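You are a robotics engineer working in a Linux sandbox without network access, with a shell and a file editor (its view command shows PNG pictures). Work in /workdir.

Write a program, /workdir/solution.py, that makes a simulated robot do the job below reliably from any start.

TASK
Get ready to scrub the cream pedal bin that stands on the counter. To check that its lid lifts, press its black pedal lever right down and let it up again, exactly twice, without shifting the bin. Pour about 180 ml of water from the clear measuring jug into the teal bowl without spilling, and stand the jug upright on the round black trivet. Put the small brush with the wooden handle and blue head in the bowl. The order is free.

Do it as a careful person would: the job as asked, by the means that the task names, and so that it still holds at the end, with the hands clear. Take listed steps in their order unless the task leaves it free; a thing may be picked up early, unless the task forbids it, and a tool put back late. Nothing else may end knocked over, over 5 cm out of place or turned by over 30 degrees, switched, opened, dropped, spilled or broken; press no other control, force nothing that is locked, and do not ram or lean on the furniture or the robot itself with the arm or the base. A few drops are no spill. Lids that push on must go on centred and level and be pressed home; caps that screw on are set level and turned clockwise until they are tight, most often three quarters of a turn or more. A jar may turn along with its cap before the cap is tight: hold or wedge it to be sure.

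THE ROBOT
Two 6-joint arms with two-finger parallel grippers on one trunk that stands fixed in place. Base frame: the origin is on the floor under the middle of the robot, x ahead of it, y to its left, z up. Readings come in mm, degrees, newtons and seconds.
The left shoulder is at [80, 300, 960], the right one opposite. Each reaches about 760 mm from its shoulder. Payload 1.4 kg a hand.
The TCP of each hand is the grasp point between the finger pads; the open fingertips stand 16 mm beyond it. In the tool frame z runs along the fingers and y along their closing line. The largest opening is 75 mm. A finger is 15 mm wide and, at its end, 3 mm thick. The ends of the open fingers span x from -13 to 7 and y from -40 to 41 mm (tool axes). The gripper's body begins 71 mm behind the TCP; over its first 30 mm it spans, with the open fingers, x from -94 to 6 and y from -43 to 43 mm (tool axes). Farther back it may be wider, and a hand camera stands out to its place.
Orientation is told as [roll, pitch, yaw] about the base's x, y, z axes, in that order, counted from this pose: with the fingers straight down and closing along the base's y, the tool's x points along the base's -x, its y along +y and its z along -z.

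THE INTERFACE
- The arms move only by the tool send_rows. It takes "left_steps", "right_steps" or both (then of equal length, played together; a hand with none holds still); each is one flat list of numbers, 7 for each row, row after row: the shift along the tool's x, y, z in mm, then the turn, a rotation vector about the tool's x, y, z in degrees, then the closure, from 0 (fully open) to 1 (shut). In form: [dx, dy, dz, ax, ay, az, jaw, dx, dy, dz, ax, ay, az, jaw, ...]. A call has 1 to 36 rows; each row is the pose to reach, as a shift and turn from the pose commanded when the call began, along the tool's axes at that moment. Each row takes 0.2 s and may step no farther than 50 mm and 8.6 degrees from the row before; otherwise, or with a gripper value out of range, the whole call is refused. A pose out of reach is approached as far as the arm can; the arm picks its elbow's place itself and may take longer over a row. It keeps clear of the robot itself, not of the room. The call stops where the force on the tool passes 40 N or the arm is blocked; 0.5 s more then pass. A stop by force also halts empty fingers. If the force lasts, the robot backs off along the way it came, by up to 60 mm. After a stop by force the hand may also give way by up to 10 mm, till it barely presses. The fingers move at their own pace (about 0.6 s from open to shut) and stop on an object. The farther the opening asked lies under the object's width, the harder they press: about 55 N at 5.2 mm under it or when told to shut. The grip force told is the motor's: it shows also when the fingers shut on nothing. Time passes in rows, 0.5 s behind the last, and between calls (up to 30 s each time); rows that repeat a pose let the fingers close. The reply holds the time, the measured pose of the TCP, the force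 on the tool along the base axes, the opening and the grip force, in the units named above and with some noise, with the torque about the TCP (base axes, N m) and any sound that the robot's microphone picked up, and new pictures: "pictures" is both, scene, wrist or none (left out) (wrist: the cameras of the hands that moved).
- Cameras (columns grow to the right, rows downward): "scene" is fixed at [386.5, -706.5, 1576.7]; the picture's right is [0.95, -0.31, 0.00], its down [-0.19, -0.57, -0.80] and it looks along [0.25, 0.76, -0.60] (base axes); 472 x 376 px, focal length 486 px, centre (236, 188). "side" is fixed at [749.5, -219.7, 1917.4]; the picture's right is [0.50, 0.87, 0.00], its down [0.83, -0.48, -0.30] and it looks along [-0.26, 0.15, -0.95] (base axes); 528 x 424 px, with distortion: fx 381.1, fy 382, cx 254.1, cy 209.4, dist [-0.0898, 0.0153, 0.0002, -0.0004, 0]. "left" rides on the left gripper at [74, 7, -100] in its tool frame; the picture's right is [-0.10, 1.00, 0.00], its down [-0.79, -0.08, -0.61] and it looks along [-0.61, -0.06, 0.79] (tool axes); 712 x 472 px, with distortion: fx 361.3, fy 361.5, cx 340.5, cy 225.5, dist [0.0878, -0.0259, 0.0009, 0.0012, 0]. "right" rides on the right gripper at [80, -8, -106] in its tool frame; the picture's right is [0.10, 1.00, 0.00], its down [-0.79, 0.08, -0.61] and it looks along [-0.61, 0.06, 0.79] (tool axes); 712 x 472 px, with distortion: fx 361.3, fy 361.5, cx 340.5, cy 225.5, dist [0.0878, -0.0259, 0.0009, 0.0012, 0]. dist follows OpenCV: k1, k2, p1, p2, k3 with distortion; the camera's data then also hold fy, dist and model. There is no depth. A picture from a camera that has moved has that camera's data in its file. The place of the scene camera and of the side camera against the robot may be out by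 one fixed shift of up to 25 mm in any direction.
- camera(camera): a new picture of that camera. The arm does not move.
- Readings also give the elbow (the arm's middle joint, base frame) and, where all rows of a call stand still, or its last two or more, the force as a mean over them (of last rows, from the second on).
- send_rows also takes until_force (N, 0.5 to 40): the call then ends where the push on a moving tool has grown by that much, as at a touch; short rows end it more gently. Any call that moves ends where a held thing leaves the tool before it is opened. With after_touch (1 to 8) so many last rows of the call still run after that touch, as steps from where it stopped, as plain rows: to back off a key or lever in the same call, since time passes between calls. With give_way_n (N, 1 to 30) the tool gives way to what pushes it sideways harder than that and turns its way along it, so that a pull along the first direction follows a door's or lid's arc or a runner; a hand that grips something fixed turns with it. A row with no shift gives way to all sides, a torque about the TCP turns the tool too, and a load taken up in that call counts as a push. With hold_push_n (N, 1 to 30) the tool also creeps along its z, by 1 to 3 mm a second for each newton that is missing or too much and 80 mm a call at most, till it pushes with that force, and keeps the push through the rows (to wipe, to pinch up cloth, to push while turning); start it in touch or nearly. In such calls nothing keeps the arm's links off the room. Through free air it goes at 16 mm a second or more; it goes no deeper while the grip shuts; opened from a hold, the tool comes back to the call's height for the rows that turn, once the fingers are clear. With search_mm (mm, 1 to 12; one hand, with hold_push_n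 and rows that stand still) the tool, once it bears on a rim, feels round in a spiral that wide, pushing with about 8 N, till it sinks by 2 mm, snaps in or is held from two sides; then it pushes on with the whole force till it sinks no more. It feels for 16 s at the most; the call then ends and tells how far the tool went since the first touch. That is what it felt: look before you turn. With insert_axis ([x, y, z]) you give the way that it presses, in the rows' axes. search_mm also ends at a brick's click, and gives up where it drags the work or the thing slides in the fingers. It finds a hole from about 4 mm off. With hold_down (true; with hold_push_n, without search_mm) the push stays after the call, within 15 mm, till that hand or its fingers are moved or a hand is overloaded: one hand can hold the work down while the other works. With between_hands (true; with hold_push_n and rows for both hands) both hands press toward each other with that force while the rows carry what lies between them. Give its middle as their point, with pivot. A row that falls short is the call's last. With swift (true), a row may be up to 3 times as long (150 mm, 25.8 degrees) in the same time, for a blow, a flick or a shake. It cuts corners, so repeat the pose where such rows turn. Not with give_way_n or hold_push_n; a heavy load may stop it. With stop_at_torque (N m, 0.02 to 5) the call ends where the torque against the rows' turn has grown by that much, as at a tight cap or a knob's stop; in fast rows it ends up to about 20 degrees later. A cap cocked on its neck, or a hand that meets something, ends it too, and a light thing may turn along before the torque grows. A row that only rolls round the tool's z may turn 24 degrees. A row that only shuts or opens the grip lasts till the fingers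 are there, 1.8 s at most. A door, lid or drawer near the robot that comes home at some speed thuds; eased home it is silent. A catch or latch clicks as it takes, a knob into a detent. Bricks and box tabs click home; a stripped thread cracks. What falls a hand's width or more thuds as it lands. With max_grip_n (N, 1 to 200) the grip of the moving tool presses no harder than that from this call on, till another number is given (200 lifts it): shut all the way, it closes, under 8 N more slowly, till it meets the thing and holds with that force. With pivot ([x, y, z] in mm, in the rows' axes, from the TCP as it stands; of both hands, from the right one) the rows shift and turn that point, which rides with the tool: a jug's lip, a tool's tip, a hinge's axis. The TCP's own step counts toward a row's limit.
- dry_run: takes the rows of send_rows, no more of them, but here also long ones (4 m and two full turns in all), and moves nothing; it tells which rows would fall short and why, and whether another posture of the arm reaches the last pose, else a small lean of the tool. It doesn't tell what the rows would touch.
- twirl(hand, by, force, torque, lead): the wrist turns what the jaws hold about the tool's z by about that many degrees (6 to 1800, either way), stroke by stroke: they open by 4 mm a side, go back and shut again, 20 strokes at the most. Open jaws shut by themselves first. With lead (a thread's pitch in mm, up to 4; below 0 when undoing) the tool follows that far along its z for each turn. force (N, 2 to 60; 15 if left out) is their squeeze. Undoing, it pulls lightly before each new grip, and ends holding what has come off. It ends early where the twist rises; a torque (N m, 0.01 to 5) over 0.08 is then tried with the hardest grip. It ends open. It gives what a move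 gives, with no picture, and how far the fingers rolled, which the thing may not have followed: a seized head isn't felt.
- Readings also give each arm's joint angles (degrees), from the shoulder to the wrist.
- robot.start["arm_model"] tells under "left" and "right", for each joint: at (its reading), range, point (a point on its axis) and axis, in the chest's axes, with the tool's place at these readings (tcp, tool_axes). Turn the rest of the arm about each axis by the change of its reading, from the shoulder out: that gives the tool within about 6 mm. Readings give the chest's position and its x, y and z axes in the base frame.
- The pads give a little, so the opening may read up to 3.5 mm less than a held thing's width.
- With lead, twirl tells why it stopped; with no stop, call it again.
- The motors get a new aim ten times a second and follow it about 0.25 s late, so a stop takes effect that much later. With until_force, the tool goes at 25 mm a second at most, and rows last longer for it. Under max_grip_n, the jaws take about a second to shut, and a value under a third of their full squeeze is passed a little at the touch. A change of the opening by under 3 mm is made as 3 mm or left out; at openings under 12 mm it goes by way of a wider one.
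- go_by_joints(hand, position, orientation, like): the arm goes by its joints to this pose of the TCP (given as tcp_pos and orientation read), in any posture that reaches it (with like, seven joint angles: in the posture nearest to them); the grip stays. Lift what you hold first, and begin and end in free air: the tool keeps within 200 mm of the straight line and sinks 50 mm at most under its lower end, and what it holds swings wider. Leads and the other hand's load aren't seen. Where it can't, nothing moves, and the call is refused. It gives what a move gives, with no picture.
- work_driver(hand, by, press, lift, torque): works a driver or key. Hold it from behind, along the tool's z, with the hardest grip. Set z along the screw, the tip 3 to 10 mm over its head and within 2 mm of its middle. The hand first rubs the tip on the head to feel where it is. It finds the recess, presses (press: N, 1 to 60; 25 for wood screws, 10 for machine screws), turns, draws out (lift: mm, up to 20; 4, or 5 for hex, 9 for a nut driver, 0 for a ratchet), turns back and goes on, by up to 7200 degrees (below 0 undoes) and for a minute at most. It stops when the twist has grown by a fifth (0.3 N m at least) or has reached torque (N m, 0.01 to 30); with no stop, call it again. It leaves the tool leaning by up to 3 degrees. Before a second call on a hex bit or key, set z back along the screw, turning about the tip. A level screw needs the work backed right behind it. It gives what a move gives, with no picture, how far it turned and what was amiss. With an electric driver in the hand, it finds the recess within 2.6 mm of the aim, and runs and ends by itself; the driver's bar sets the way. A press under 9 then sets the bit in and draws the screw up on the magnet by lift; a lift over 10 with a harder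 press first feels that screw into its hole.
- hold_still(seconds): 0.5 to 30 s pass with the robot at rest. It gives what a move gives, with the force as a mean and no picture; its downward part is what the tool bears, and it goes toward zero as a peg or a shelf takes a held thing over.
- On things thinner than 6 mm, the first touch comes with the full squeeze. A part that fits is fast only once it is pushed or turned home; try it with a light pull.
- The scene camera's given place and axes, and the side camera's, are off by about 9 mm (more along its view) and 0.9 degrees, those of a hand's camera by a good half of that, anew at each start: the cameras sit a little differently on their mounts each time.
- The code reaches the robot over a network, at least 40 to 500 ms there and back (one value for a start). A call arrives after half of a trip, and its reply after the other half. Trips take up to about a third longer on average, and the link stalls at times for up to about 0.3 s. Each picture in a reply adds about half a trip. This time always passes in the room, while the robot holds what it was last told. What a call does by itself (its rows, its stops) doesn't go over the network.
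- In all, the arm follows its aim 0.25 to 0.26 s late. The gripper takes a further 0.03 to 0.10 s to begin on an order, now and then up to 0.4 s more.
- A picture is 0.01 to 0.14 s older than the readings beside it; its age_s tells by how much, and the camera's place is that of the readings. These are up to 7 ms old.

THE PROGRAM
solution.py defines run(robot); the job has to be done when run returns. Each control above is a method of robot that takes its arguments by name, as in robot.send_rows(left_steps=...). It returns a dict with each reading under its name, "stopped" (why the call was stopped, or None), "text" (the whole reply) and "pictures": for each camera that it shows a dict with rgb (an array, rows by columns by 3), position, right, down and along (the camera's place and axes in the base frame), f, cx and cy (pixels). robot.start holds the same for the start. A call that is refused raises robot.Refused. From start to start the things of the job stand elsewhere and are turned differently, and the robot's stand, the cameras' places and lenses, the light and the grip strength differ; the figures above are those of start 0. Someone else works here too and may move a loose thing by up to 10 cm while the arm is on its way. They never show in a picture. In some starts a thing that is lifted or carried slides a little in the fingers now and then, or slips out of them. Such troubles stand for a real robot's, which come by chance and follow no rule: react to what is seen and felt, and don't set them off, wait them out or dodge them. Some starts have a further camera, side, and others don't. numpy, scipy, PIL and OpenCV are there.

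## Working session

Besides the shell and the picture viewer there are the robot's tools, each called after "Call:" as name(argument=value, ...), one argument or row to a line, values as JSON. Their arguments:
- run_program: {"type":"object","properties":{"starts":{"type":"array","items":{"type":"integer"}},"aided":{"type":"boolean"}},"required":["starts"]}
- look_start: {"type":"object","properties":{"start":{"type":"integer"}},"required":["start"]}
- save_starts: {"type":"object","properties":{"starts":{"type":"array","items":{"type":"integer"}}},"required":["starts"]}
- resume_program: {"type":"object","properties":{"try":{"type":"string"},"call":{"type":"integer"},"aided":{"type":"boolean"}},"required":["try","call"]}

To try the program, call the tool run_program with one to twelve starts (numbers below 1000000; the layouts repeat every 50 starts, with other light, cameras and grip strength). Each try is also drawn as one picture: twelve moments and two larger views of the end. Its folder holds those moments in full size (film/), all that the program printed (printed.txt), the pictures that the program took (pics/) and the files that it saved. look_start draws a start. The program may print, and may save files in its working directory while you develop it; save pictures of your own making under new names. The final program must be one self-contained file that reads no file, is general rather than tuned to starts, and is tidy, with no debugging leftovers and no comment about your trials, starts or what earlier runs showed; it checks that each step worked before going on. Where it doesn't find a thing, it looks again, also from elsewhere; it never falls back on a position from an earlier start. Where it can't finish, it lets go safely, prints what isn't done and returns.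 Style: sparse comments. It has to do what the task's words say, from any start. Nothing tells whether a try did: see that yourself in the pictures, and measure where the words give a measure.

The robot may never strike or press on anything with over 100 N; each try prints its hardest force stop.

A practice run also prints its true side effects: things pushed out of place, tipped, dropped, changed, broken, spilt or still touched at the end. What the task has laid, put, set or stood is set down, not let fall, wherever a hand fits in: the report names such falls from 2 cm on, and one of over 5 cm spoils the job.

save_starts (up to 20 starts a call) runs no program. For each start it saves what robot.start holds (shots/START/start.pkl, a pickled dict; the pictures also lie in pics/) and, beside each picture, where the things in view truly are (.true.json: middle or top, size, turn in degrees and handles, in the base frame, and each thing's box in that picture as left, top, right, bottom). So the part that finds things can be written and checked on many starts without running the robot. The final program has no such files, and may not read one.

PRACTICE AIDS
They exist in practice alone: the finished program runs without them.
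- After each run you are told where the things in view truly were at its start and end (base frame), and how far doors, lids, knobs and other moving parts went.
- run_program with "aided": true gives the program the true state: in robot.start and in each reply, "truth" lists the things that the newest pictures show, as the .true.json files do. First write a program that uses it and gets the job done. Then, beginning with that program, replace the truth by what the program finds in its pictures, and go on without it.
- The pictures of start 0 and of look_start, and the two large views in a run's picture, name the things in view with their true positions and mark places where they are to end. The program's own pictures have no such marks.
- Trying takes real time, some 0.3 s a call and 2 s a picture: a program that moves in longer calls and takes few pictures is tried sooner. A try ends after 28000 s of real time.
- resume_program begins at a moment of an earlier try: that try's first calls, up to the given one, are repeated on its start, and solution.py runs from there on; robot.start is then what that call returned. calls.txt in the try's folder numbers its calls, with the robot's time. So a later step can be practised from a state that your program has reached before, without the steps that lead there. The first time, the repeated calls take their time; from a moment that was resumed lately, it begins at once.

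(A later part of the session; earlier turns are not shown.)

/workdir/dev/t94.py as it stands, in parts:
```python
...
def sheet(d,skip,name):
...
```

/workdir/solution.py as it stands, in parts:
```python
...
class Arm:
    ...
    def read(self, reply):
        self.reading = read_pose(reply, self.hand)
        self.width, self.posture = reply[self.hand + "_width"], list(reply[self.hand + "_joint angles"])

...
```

```bash
cd /workdir && cmp solution.py dev/final_075.py && echo same && cat dev/t93.py && echo ---- && cat dev/t94.py && ls -d runs/07[56]_start*
```

```text
same
import glob,cv2,numpy as np,json,filecmp
ims=[]
for d in sorted(glob.glob('runs/05[789]_start*')):
    C=[l.split() for l in open(d+'/calls.txt') if l[0].isdigit()]
    t=np.array([float(c[1]) for c in C]); n=[c[3] for c in C]; dt=np.diff(np.r_[0,t])
    first=n.index('hold_still')
    long=[i+1 for i in range(first) if n[i]=='send_rows' and 6.6<dt[i]<8.6 and n[i-1]=='send_rows' and i<60]
    pics=sorted(glob.glob(d+'/pics/*.png')); pics=[p for p in pics if not p.split('/')[-1].startswith('000')]
    print(d[5:],'pedal down/up calls',long,'pictures',n.count('camera'),'before pour',n[:first].count('camera'),'waits',n.count('hold_still'),'same file',filecmp.cmp(d+'/solution.py','solution.py'),open(d+'/printed.txt').read().strip())
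    im=cv2.imread(sorted(glob.glob(d+'/film/*'))[-1]); im=cv2.resize(im,(380,303)); cv2.putText(im,d[-2:],(5,22),0,.8,(0,255,255),2); ims.append(im)
ims+=[0*ims[0]]*2
cv2.imwrite('view/ends_final.png',np.vstack([np.hstack(ims[i:i+4]) for i in range(0,16,4)]))
----
import glob,cv2,numpy as np,sys
def sheet(d,skip,name):
    P=[p for p in sorted(glob.glob(d+'/pics/*.png')) if not p.split('/')[-1].startswith('000')]
    print(d,len(P)); ims=[]
    for p in P[skip:]:
        im=cv2.resize(cv2.imread(p)[::-1,::-1],(267,177),interpolation=cv2.INTER_AREA); im=(255*(im/255)**.8).astype(np.uint8); cv2.putText(im,p.split('/')[-1][:-4],(3,14),0,.5,(0,255,255),1); ims.append(im)
    ims+=[0*ims[0]]*(-len(ims)%6)
    cv2.imwrite(f'view/{name}.png',np.vstack([np.hstack(ims[i:i+6]) for i in range(0,len(ims),6)]))
    C=[l.split() for l in open(d+'/calls.txt') if l[0].isdigit()]
    print(' '.join(f"{c[0]}{c[3][0]}@{float(c[1]):.0f}" for c in C if c[3] in('camera','hold_still') and float(c[1])>200))
    print(''.join(c[3][0] for c in C))
runs/075_start1003
runs/075_start1011
runs/075_start1026
runs/075_start1038
runs/075_start1042
runs/075_start1045
runs/076_start1008
runs/076_start1013
runs/076_start1016
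runs/076_start1020
runs/076_start1030
runs/076_start1035
```

```bash
cd /workdir && sed -e "s#runs/05\[789\]_start\*#runs/07[56]_start*#" -e "/^ims+=/d" -e "s/range(0,16,4)/range(0,12,4)/" -e "s/d\[-2:\]/d[-4:]/" dev/t93.py > dev/t120.py && python3 dev/t120.py && python3 - <<'E'
import glob
for d in sorted(glob.glob('/workdir/runs/07[56]_start*')):
    C=[l.split() for l in open(d+'/calls.txt') if l[0].isdigit()]
    print(d[-4:],''.join(c[3][0] for c in C))
E
ls runs/076_start1013; head -5 runs/076_start1013/calls.txt
```

```text
075_start1003 pedal down/up calls [40, 41, 45, 46] pictures 45 before pour 26 waits 3 same file True About 179 ml are poured; the bowl's waterline reads 182 ml.
075_start1011 pedal down/up calls [38, 39, 42, 43] pictures 45 before pour 26 waits 3 same file True About 184 ml are poured; the bowl's waterline reads 183 ml.
075_start1026 pedal down/up calls [37, 38, 41, 42] pictures 45 before pour 26 waits 4 same file True About 181 ml are poured; the bowl's waterline reads 188 ml.
075_start1038 pedal down/up calls [39, 40, 44, 45] pictures 53 before pour 26 waits 3 same file True About 183 ml are poured; the bowl's waterline reads 178 ml.
075_start1042 pedal down/up calls [38, 39, 43, 44] pictures 53 before pour 26 waits 3 same file True About 176 ml are poured; the bowl's waterline reads 172 ml.
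075_start1045 pedal down/up calls [38, 39, 42, 43] pictures 51 before pour 26 waits 3 same file True About 179 ml are poured; the bowl's waterline reads 176 ml.
076_start1008 pedal down/up calls [38, 39, 42, 43] pictures 45 before pour 26 waits 3 same file True About 181 ml are poured; the bowl's waterline reads 169 ml.
076_start1013 pedal down/up calls [37, 38, 42, 43] pictures 45 before pour 26 waits 3 same file True About 177 ml are poured; the bowl's waterline reads 177 ml.
076_start1016 pedal down/up calls [38, 39, 42, 43] pictures 45 before pour 26 waits 3 same file True About 186 ml are poured; the bowl's waterline reads 183 ml.
076_start1020 pedal down/up calls [43, 44, 47, 48] pictures 45 before pour 26 waits 3 same file True About 177 ml are poured; the bowl's waterline reads 176 ml.
076_start1030 pedal down/up calls [38, 39, 43, 44] pictures 51 before pour 26 waits 3 same file True About 176 ml are poured; the bowl's waterline reads 175 ml.
076_start1035 pedal down/up calls [39, 40, 44, 45] pictures 45 before pour 26 waits 3 same file True About 178 ml are poured; the bowl's waterline reads 171 ml.
1003 ssscscscscscsscscscscscsscscssssscsscssssssssssscscscscsssscsscsssssgggggggggggccgggggggggcgscggggggggggggggggggcgcggggggggggggggggghshhssscssssscsccssssssssssscscscscscscscscssscsscssssssscscssscsssssscscss
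1011 ssscscscscscsscscscscscsscscsscsscssssssssssscscscscsscssssscsssssscscsscscscscsshshhssscsssscsccsssssssscscscscscscscscsssscssssssscsssssscsscscssssssscscss
1026 ssscscscscscsscscscscscsscscsscsscsssssssssscscscscsscscsssssgggggggggggcscggggggggggcgggcggggggggggggggggggccggggggggggggggggghgghghhggggggggggggggggggggggggggggggggggggggggggggggggggggggcscsccsssssssscscscsccscscscsssssssscssssscsssssscsscscsssssscscss
1038 ssscscscscscsscscscscscsscscssscsscsssssssssssscscscscsscsssscsssssscscsccsccsshshhssscssscsccssssssssssscscscscccscscsssscsscsssscscscscscscsscscsssssssscscssscsssssscscss
1042 ssscscscscscsscscscscscsscscssscsscssssssssssscscscscssscsscsssssgggggggggggcscgggggggccggggggggggggggggggcgggcggggggggggggggggghshhssscsscsccsssssscscscsccscscscssscscssssscssscssssssssscscsssssssscssscsssssssssscscssscsssssscscscscss
1045 ssscscscscscsscscscscscsscscsscsscssssssssssscscscscssscscssssssscscsscscscsggcgggggggggggggggggghshhssscssscsccsssssssscscscscscscscscsssscsscssssscssscsssssssssscscsssscsssscssssscsscsscsssssssscscss
1008 ssscscscscscsscscscscscsscscsscsscssssssssssscscscscsssscsscsssssscscsscscscsscsshshhsssscscsccsssssscscscscscscscscssssssscscssssscscsscssssssscscss
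1013 ssscscscscscsscscscscscsscscsscsscssssssssssscscscscssscssssscsssssscscsgggggggcscscsscsshshhssscscsccssssssssscscscscccscscsssssscsscssssscscssscsssssscscss
1016 ssscscscscscsscscscscscsscscssscsscsssssssssscscscscsscsscsssssgggggggggggcscscscggggggggggggggggggcgcggggggggggggggghshhssscscsccssssssssscscscscccscscsssscscssssscsscscsssssscscss
1020 ssscscscscscsscscscscscsscscssssssscsscssssssssssscscscscssscsscsssssscscsccscssgcgggggggggggggggghshhssscscsccsssssssscscscscccscscssssscsscssssscscssscsssssscscss
1030 ssscscscscscsscscscscscsscscssscsscssssssssssscscscscssscssscsssssgggggggggggcscgggggcgggcggggggggggggggggggccsshshhssscssscsccssssssscscscscscscscscsscsssscssssscsscsscssscscscssscsssssscscscscss
1035 ssscscscscscsscscscscscsscscsscssscsssssssssssscscscscssscsscsssssggggggggggcscgscsscggggggggggggggggggcgcggggggggggggggggghshhssscssscsccsssssscscscsccscscscssscscssssscsssccsssssscscss
calls.txt
film
film.png
pics
printed.txt
solution.py
1 3.2 s send_rows
2 6.2 s send_rows
3 7.5 s send_rows
4 7.8 s camera
5 10.6 s send_rows
```

View /workdir/view/ends_final.png

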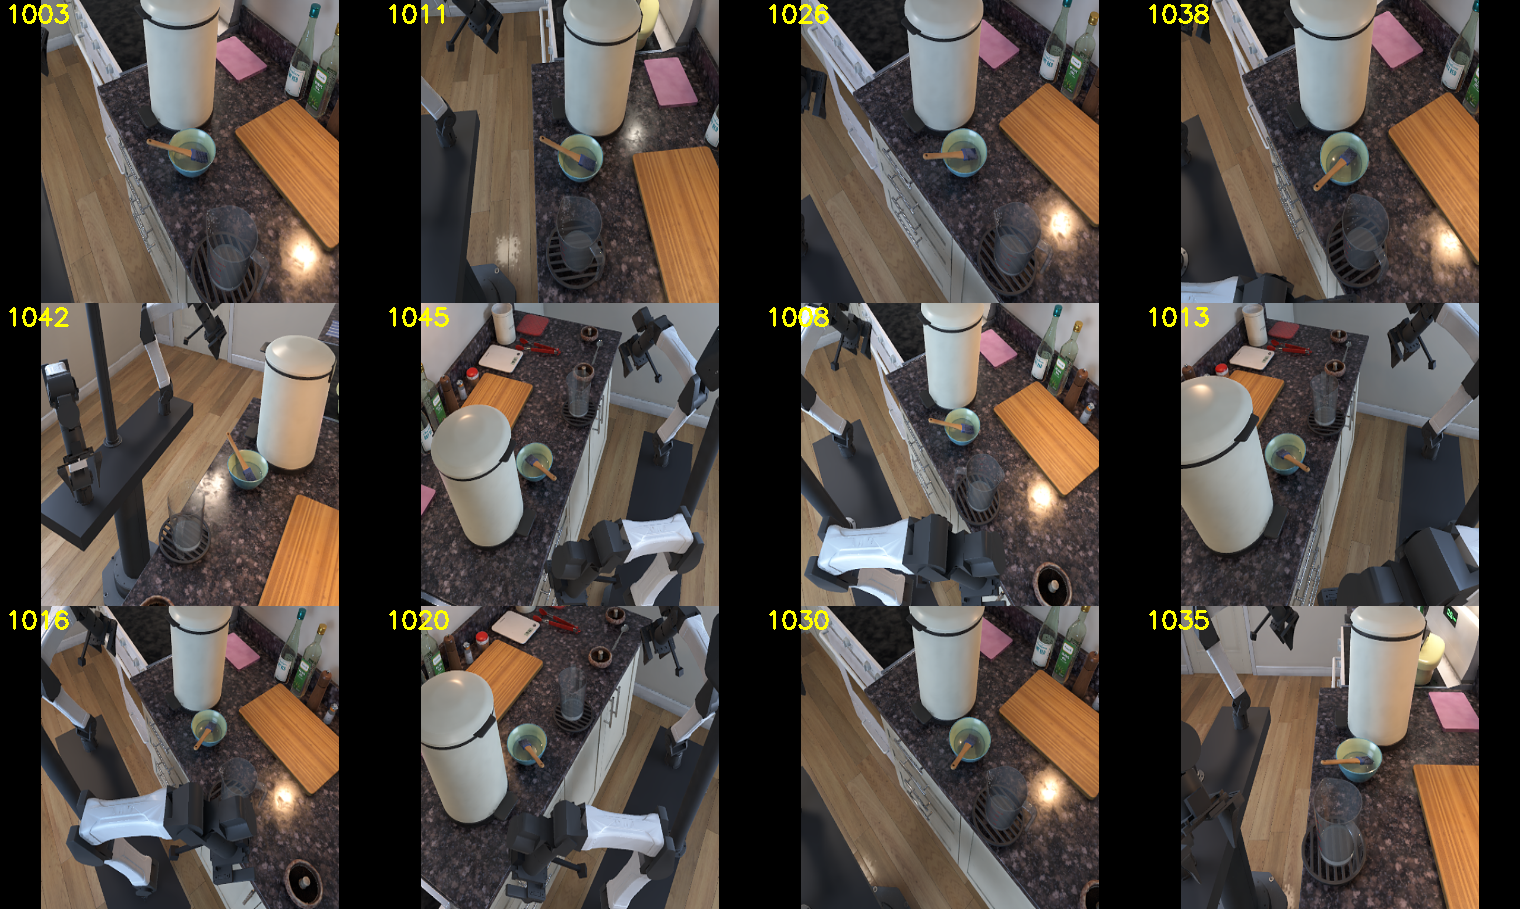

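```bash
cd /workdir && python3 - <<'E'
import sys; sys.path.insert(0,'dev')
from t94 import sheet
sheet('runs/075_start1038',35,'s1038')
sheet('runs/076_start1030',33,'s1030')
sheet('runs/075_start1042',35,'s1042')
sheet('runs/075_start1045',33,'s1045')
E
grep -n "def .*brush" solution.py
```

```text
runs/075_start1038 53
80h@214 82h@221 83h@225 87c@239 91c@245 93c@248 94c@252 106c@275 108c@278 110c@283 112c@290 113c@292 114c@293 116c@297 118c@301 123c@314 126c@317 131c@327 133c@331 135c@336 137c@339 139c@344 141c@349 144c@357 146c@359 155c@375 157c@379 161c@383 168c@400 170c@403
ssscscscscscsscscscscscsscscssscsscsssssssssssscscscscsscsssscsssssscscsccsccsshshhssscssscsccssssssssssscscscscccscscsssscsscsssscscscscscscsscscsssssssscscssscsssssscscss
runs/076_start1030 51
90c@203 109c@222 110c@224 113h@242 115h@248 116h@253 120c@266 124c@273 126c@277 127c@281 135c@306 137c@309 139c@316 141c@319 143c@324 145c@327 147c@332 149c@336 152c@344 157c@351 163c@365 166c@371 169c@375 173c@382 175c@386 177c@390 181c@395 188c@412 190c@415 192c@425 194c@428
ssscscscscscsscscscscscsscscssscsscssssssssssscscscscssscssscsssssgggggggggggcscgggggcgggcggggggggggggggggggccsshshhssscssscsccssssssscscscscscscscscsscsssscssssscsscsscssscscscssscsssssscscscscss
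runs/075_start1042 53
77c@211 79c@216 87c@225 88c@228 107c@249 111c@255 129h@279 131h@286 132h@290 136c@305 139c@313 141c@317 142c@322 149c@343 151c@347 153c@355 155c@364 156c@367 158c@370 160c@375 162c@379 166c@391 168c@394 174c@406 178c@422 188c@444 190c@449 199c@470 203c@475 214c@496 216c@502 220c@508 227c@526 229c@531 231c@538 233c@541
ssscscscscscsscscscscscsscscssscsscssssssssssscscscscssscsscsssssgggggggggggcscgggggggccggggggggggggggggggcgggcggggggggggggggggghshhssscsscsccsssssscscscsccscscscssscscssssscssscssssssssscscsssssssscssscsssssssssscscssscsssssscscscscss
runs/075_start1045 51
98h@220 100h@227 101h@231 105c@246 109c@254 111c@258 112c@261 121c@281 123c@283 125c@291 127c@294 129c@298 131c@303 133c@309 135c@313 140c@326 143c@330 149c@341 153c@355 164c@374 166c@379 171c@388 176c@394 182c@407 185c@413 188c@416 197c@438 199c@442
ssscscscscscsscscscscscsscscsscsscssssssssssscscscscssscscssssssscscsscscscsggcgggggggggggggggggghshhssscssscsccsssssssscscscscscscscscsssscsscssssscssscsssssssssscscsssscsssscssssscsscsscsssssssscscss
1583:    def brush_ease(self, arm, poses, skip=(), opening=45):
1606:    def brush_grasp(self, onward_ease):
1627:    def take_brush(self, arm, stations, opening, height):
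1643:    def turn_brush(self):
1670:    def nudge_brush(self):
1692:    def fetch_brush(self):
1703:    def brush_in_bowl(self):
1708:    def lay_brush(self):
```

View /workdir/view/s1038.png

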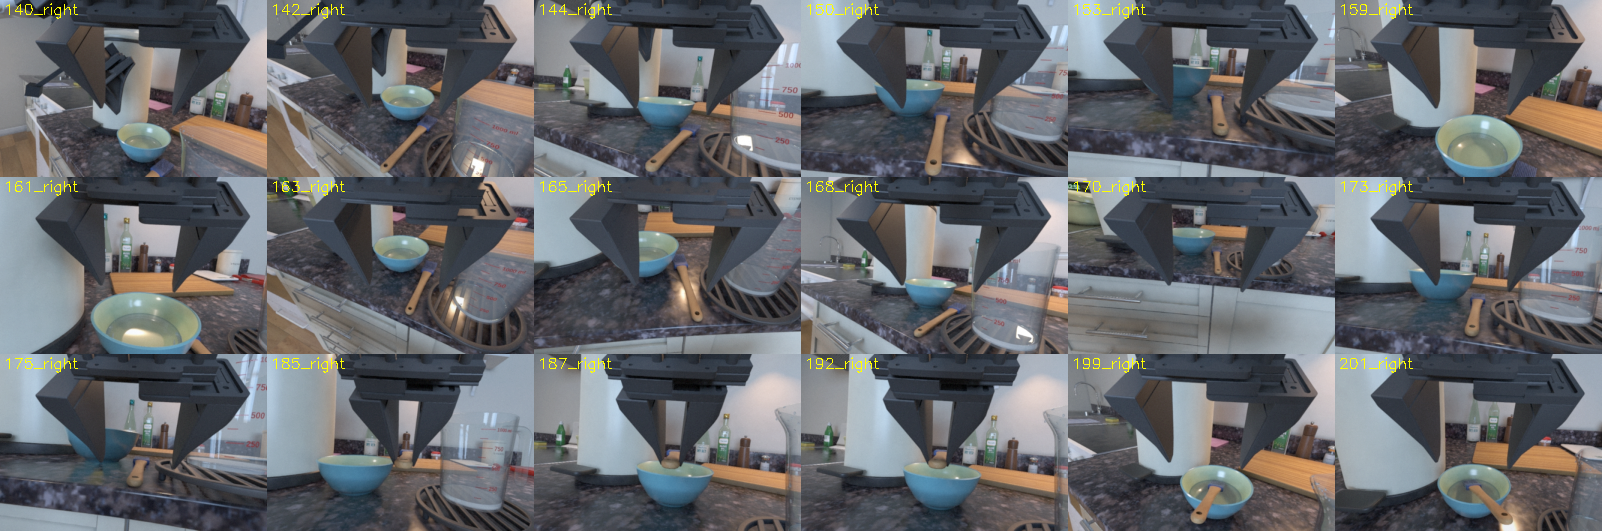

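View /workdir/view/s1030.png

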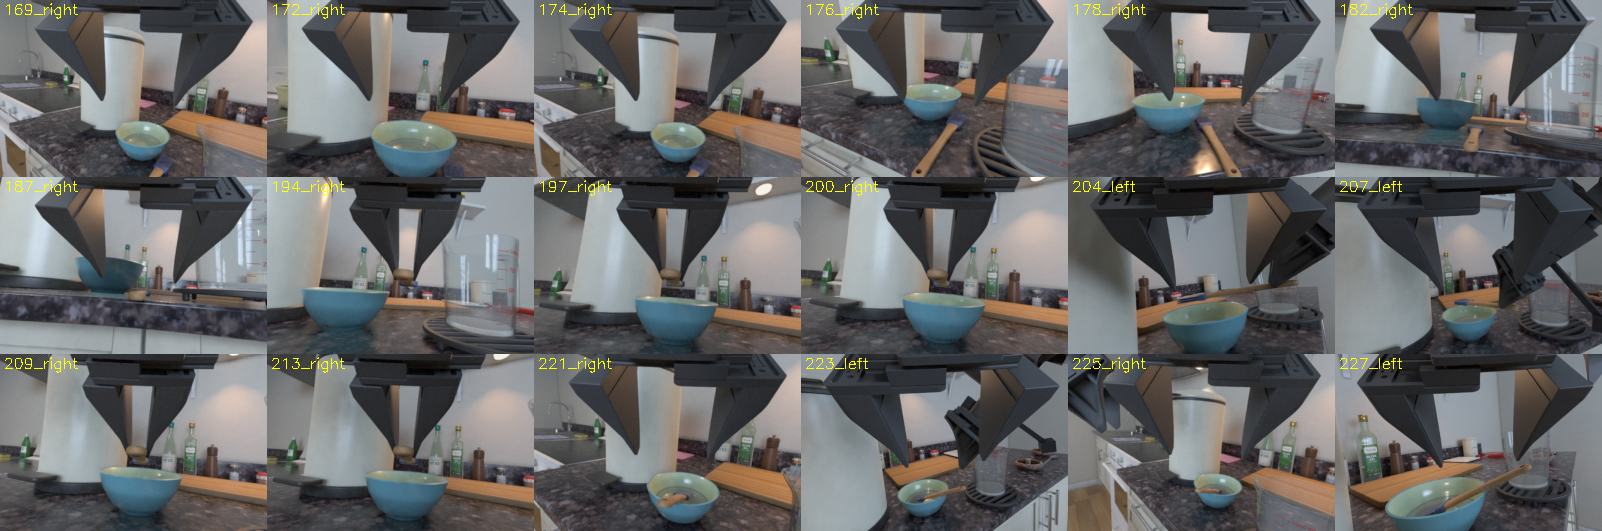

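View /workdir/view/s1042.png

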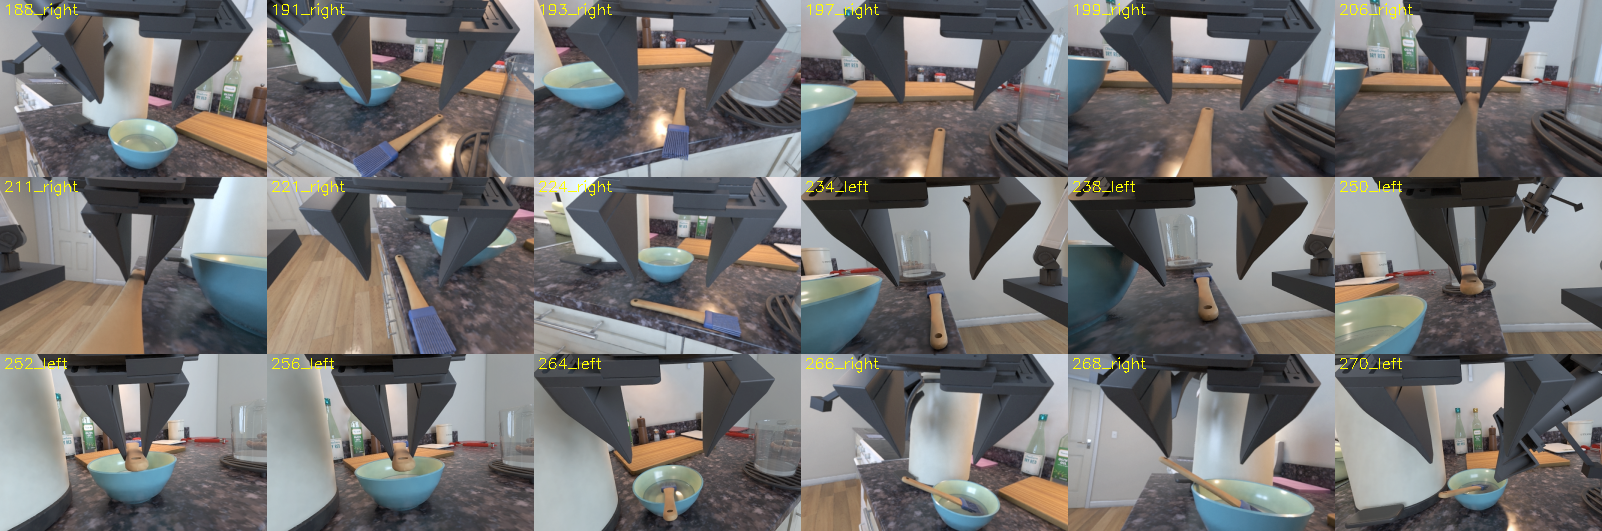

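View /workdir/view/s1045.png

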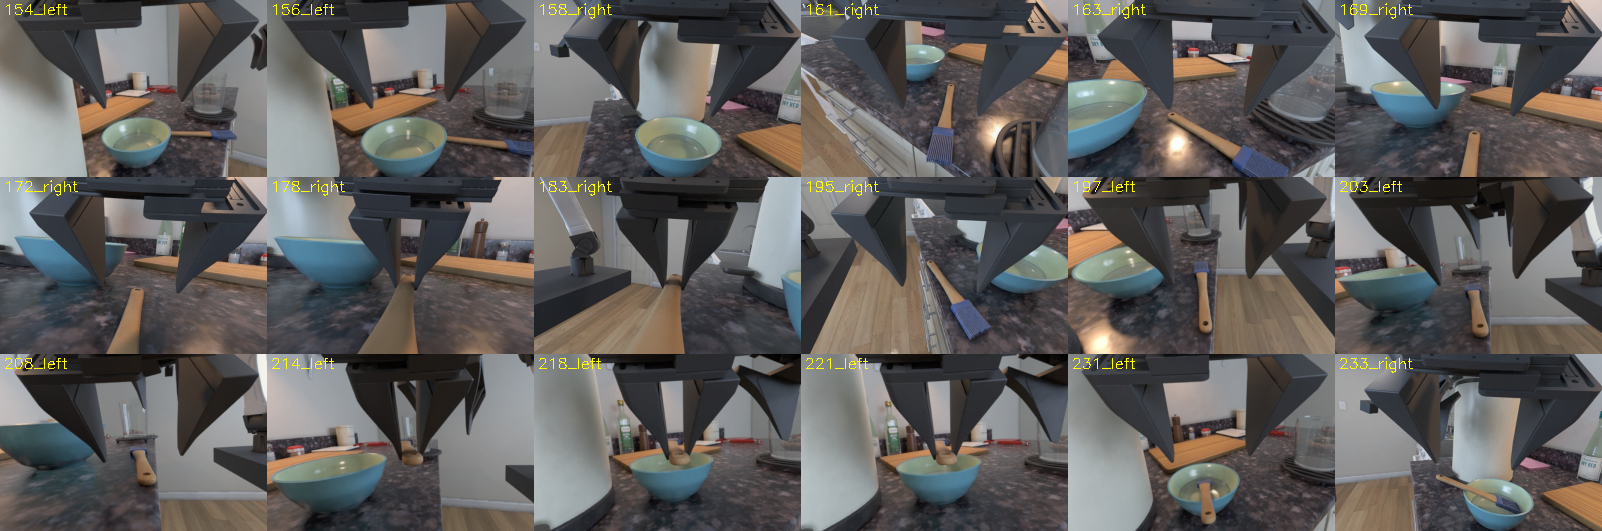

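```bash
cd /workdir && python3 -c "import ast;ast.parse(open('solution.py').read());print('parses')" && cmp solution.py runs/076_start1013/solution.py && echo "same as last run" && grep -nE "^(import|from) " solution.py; grep -nE "truth|open\(|imwrite|imread|pickle|\.save\(|DEBUG|environ" solution.py; grep -n "print(" solution.py; grep -c "#" solution.py
```

```text
parses
same as last run
6:from contextlib import suppress
7:from functools import cached_property, lru_cache
8:from itertools import product
10:import cv2
11:import numpy as np
12:from numpy.linalg import inv, norm
13:from scipy.spatial.distance import cdist
14:from scipy.spatial.transform import Rotation
1552:        print(f"About {self.poured:.0f} ml are poured; the bowl's waterline reads {level:.0f} ml.")
1752:        print(f"Not done: {name} ({reason})")
28
```

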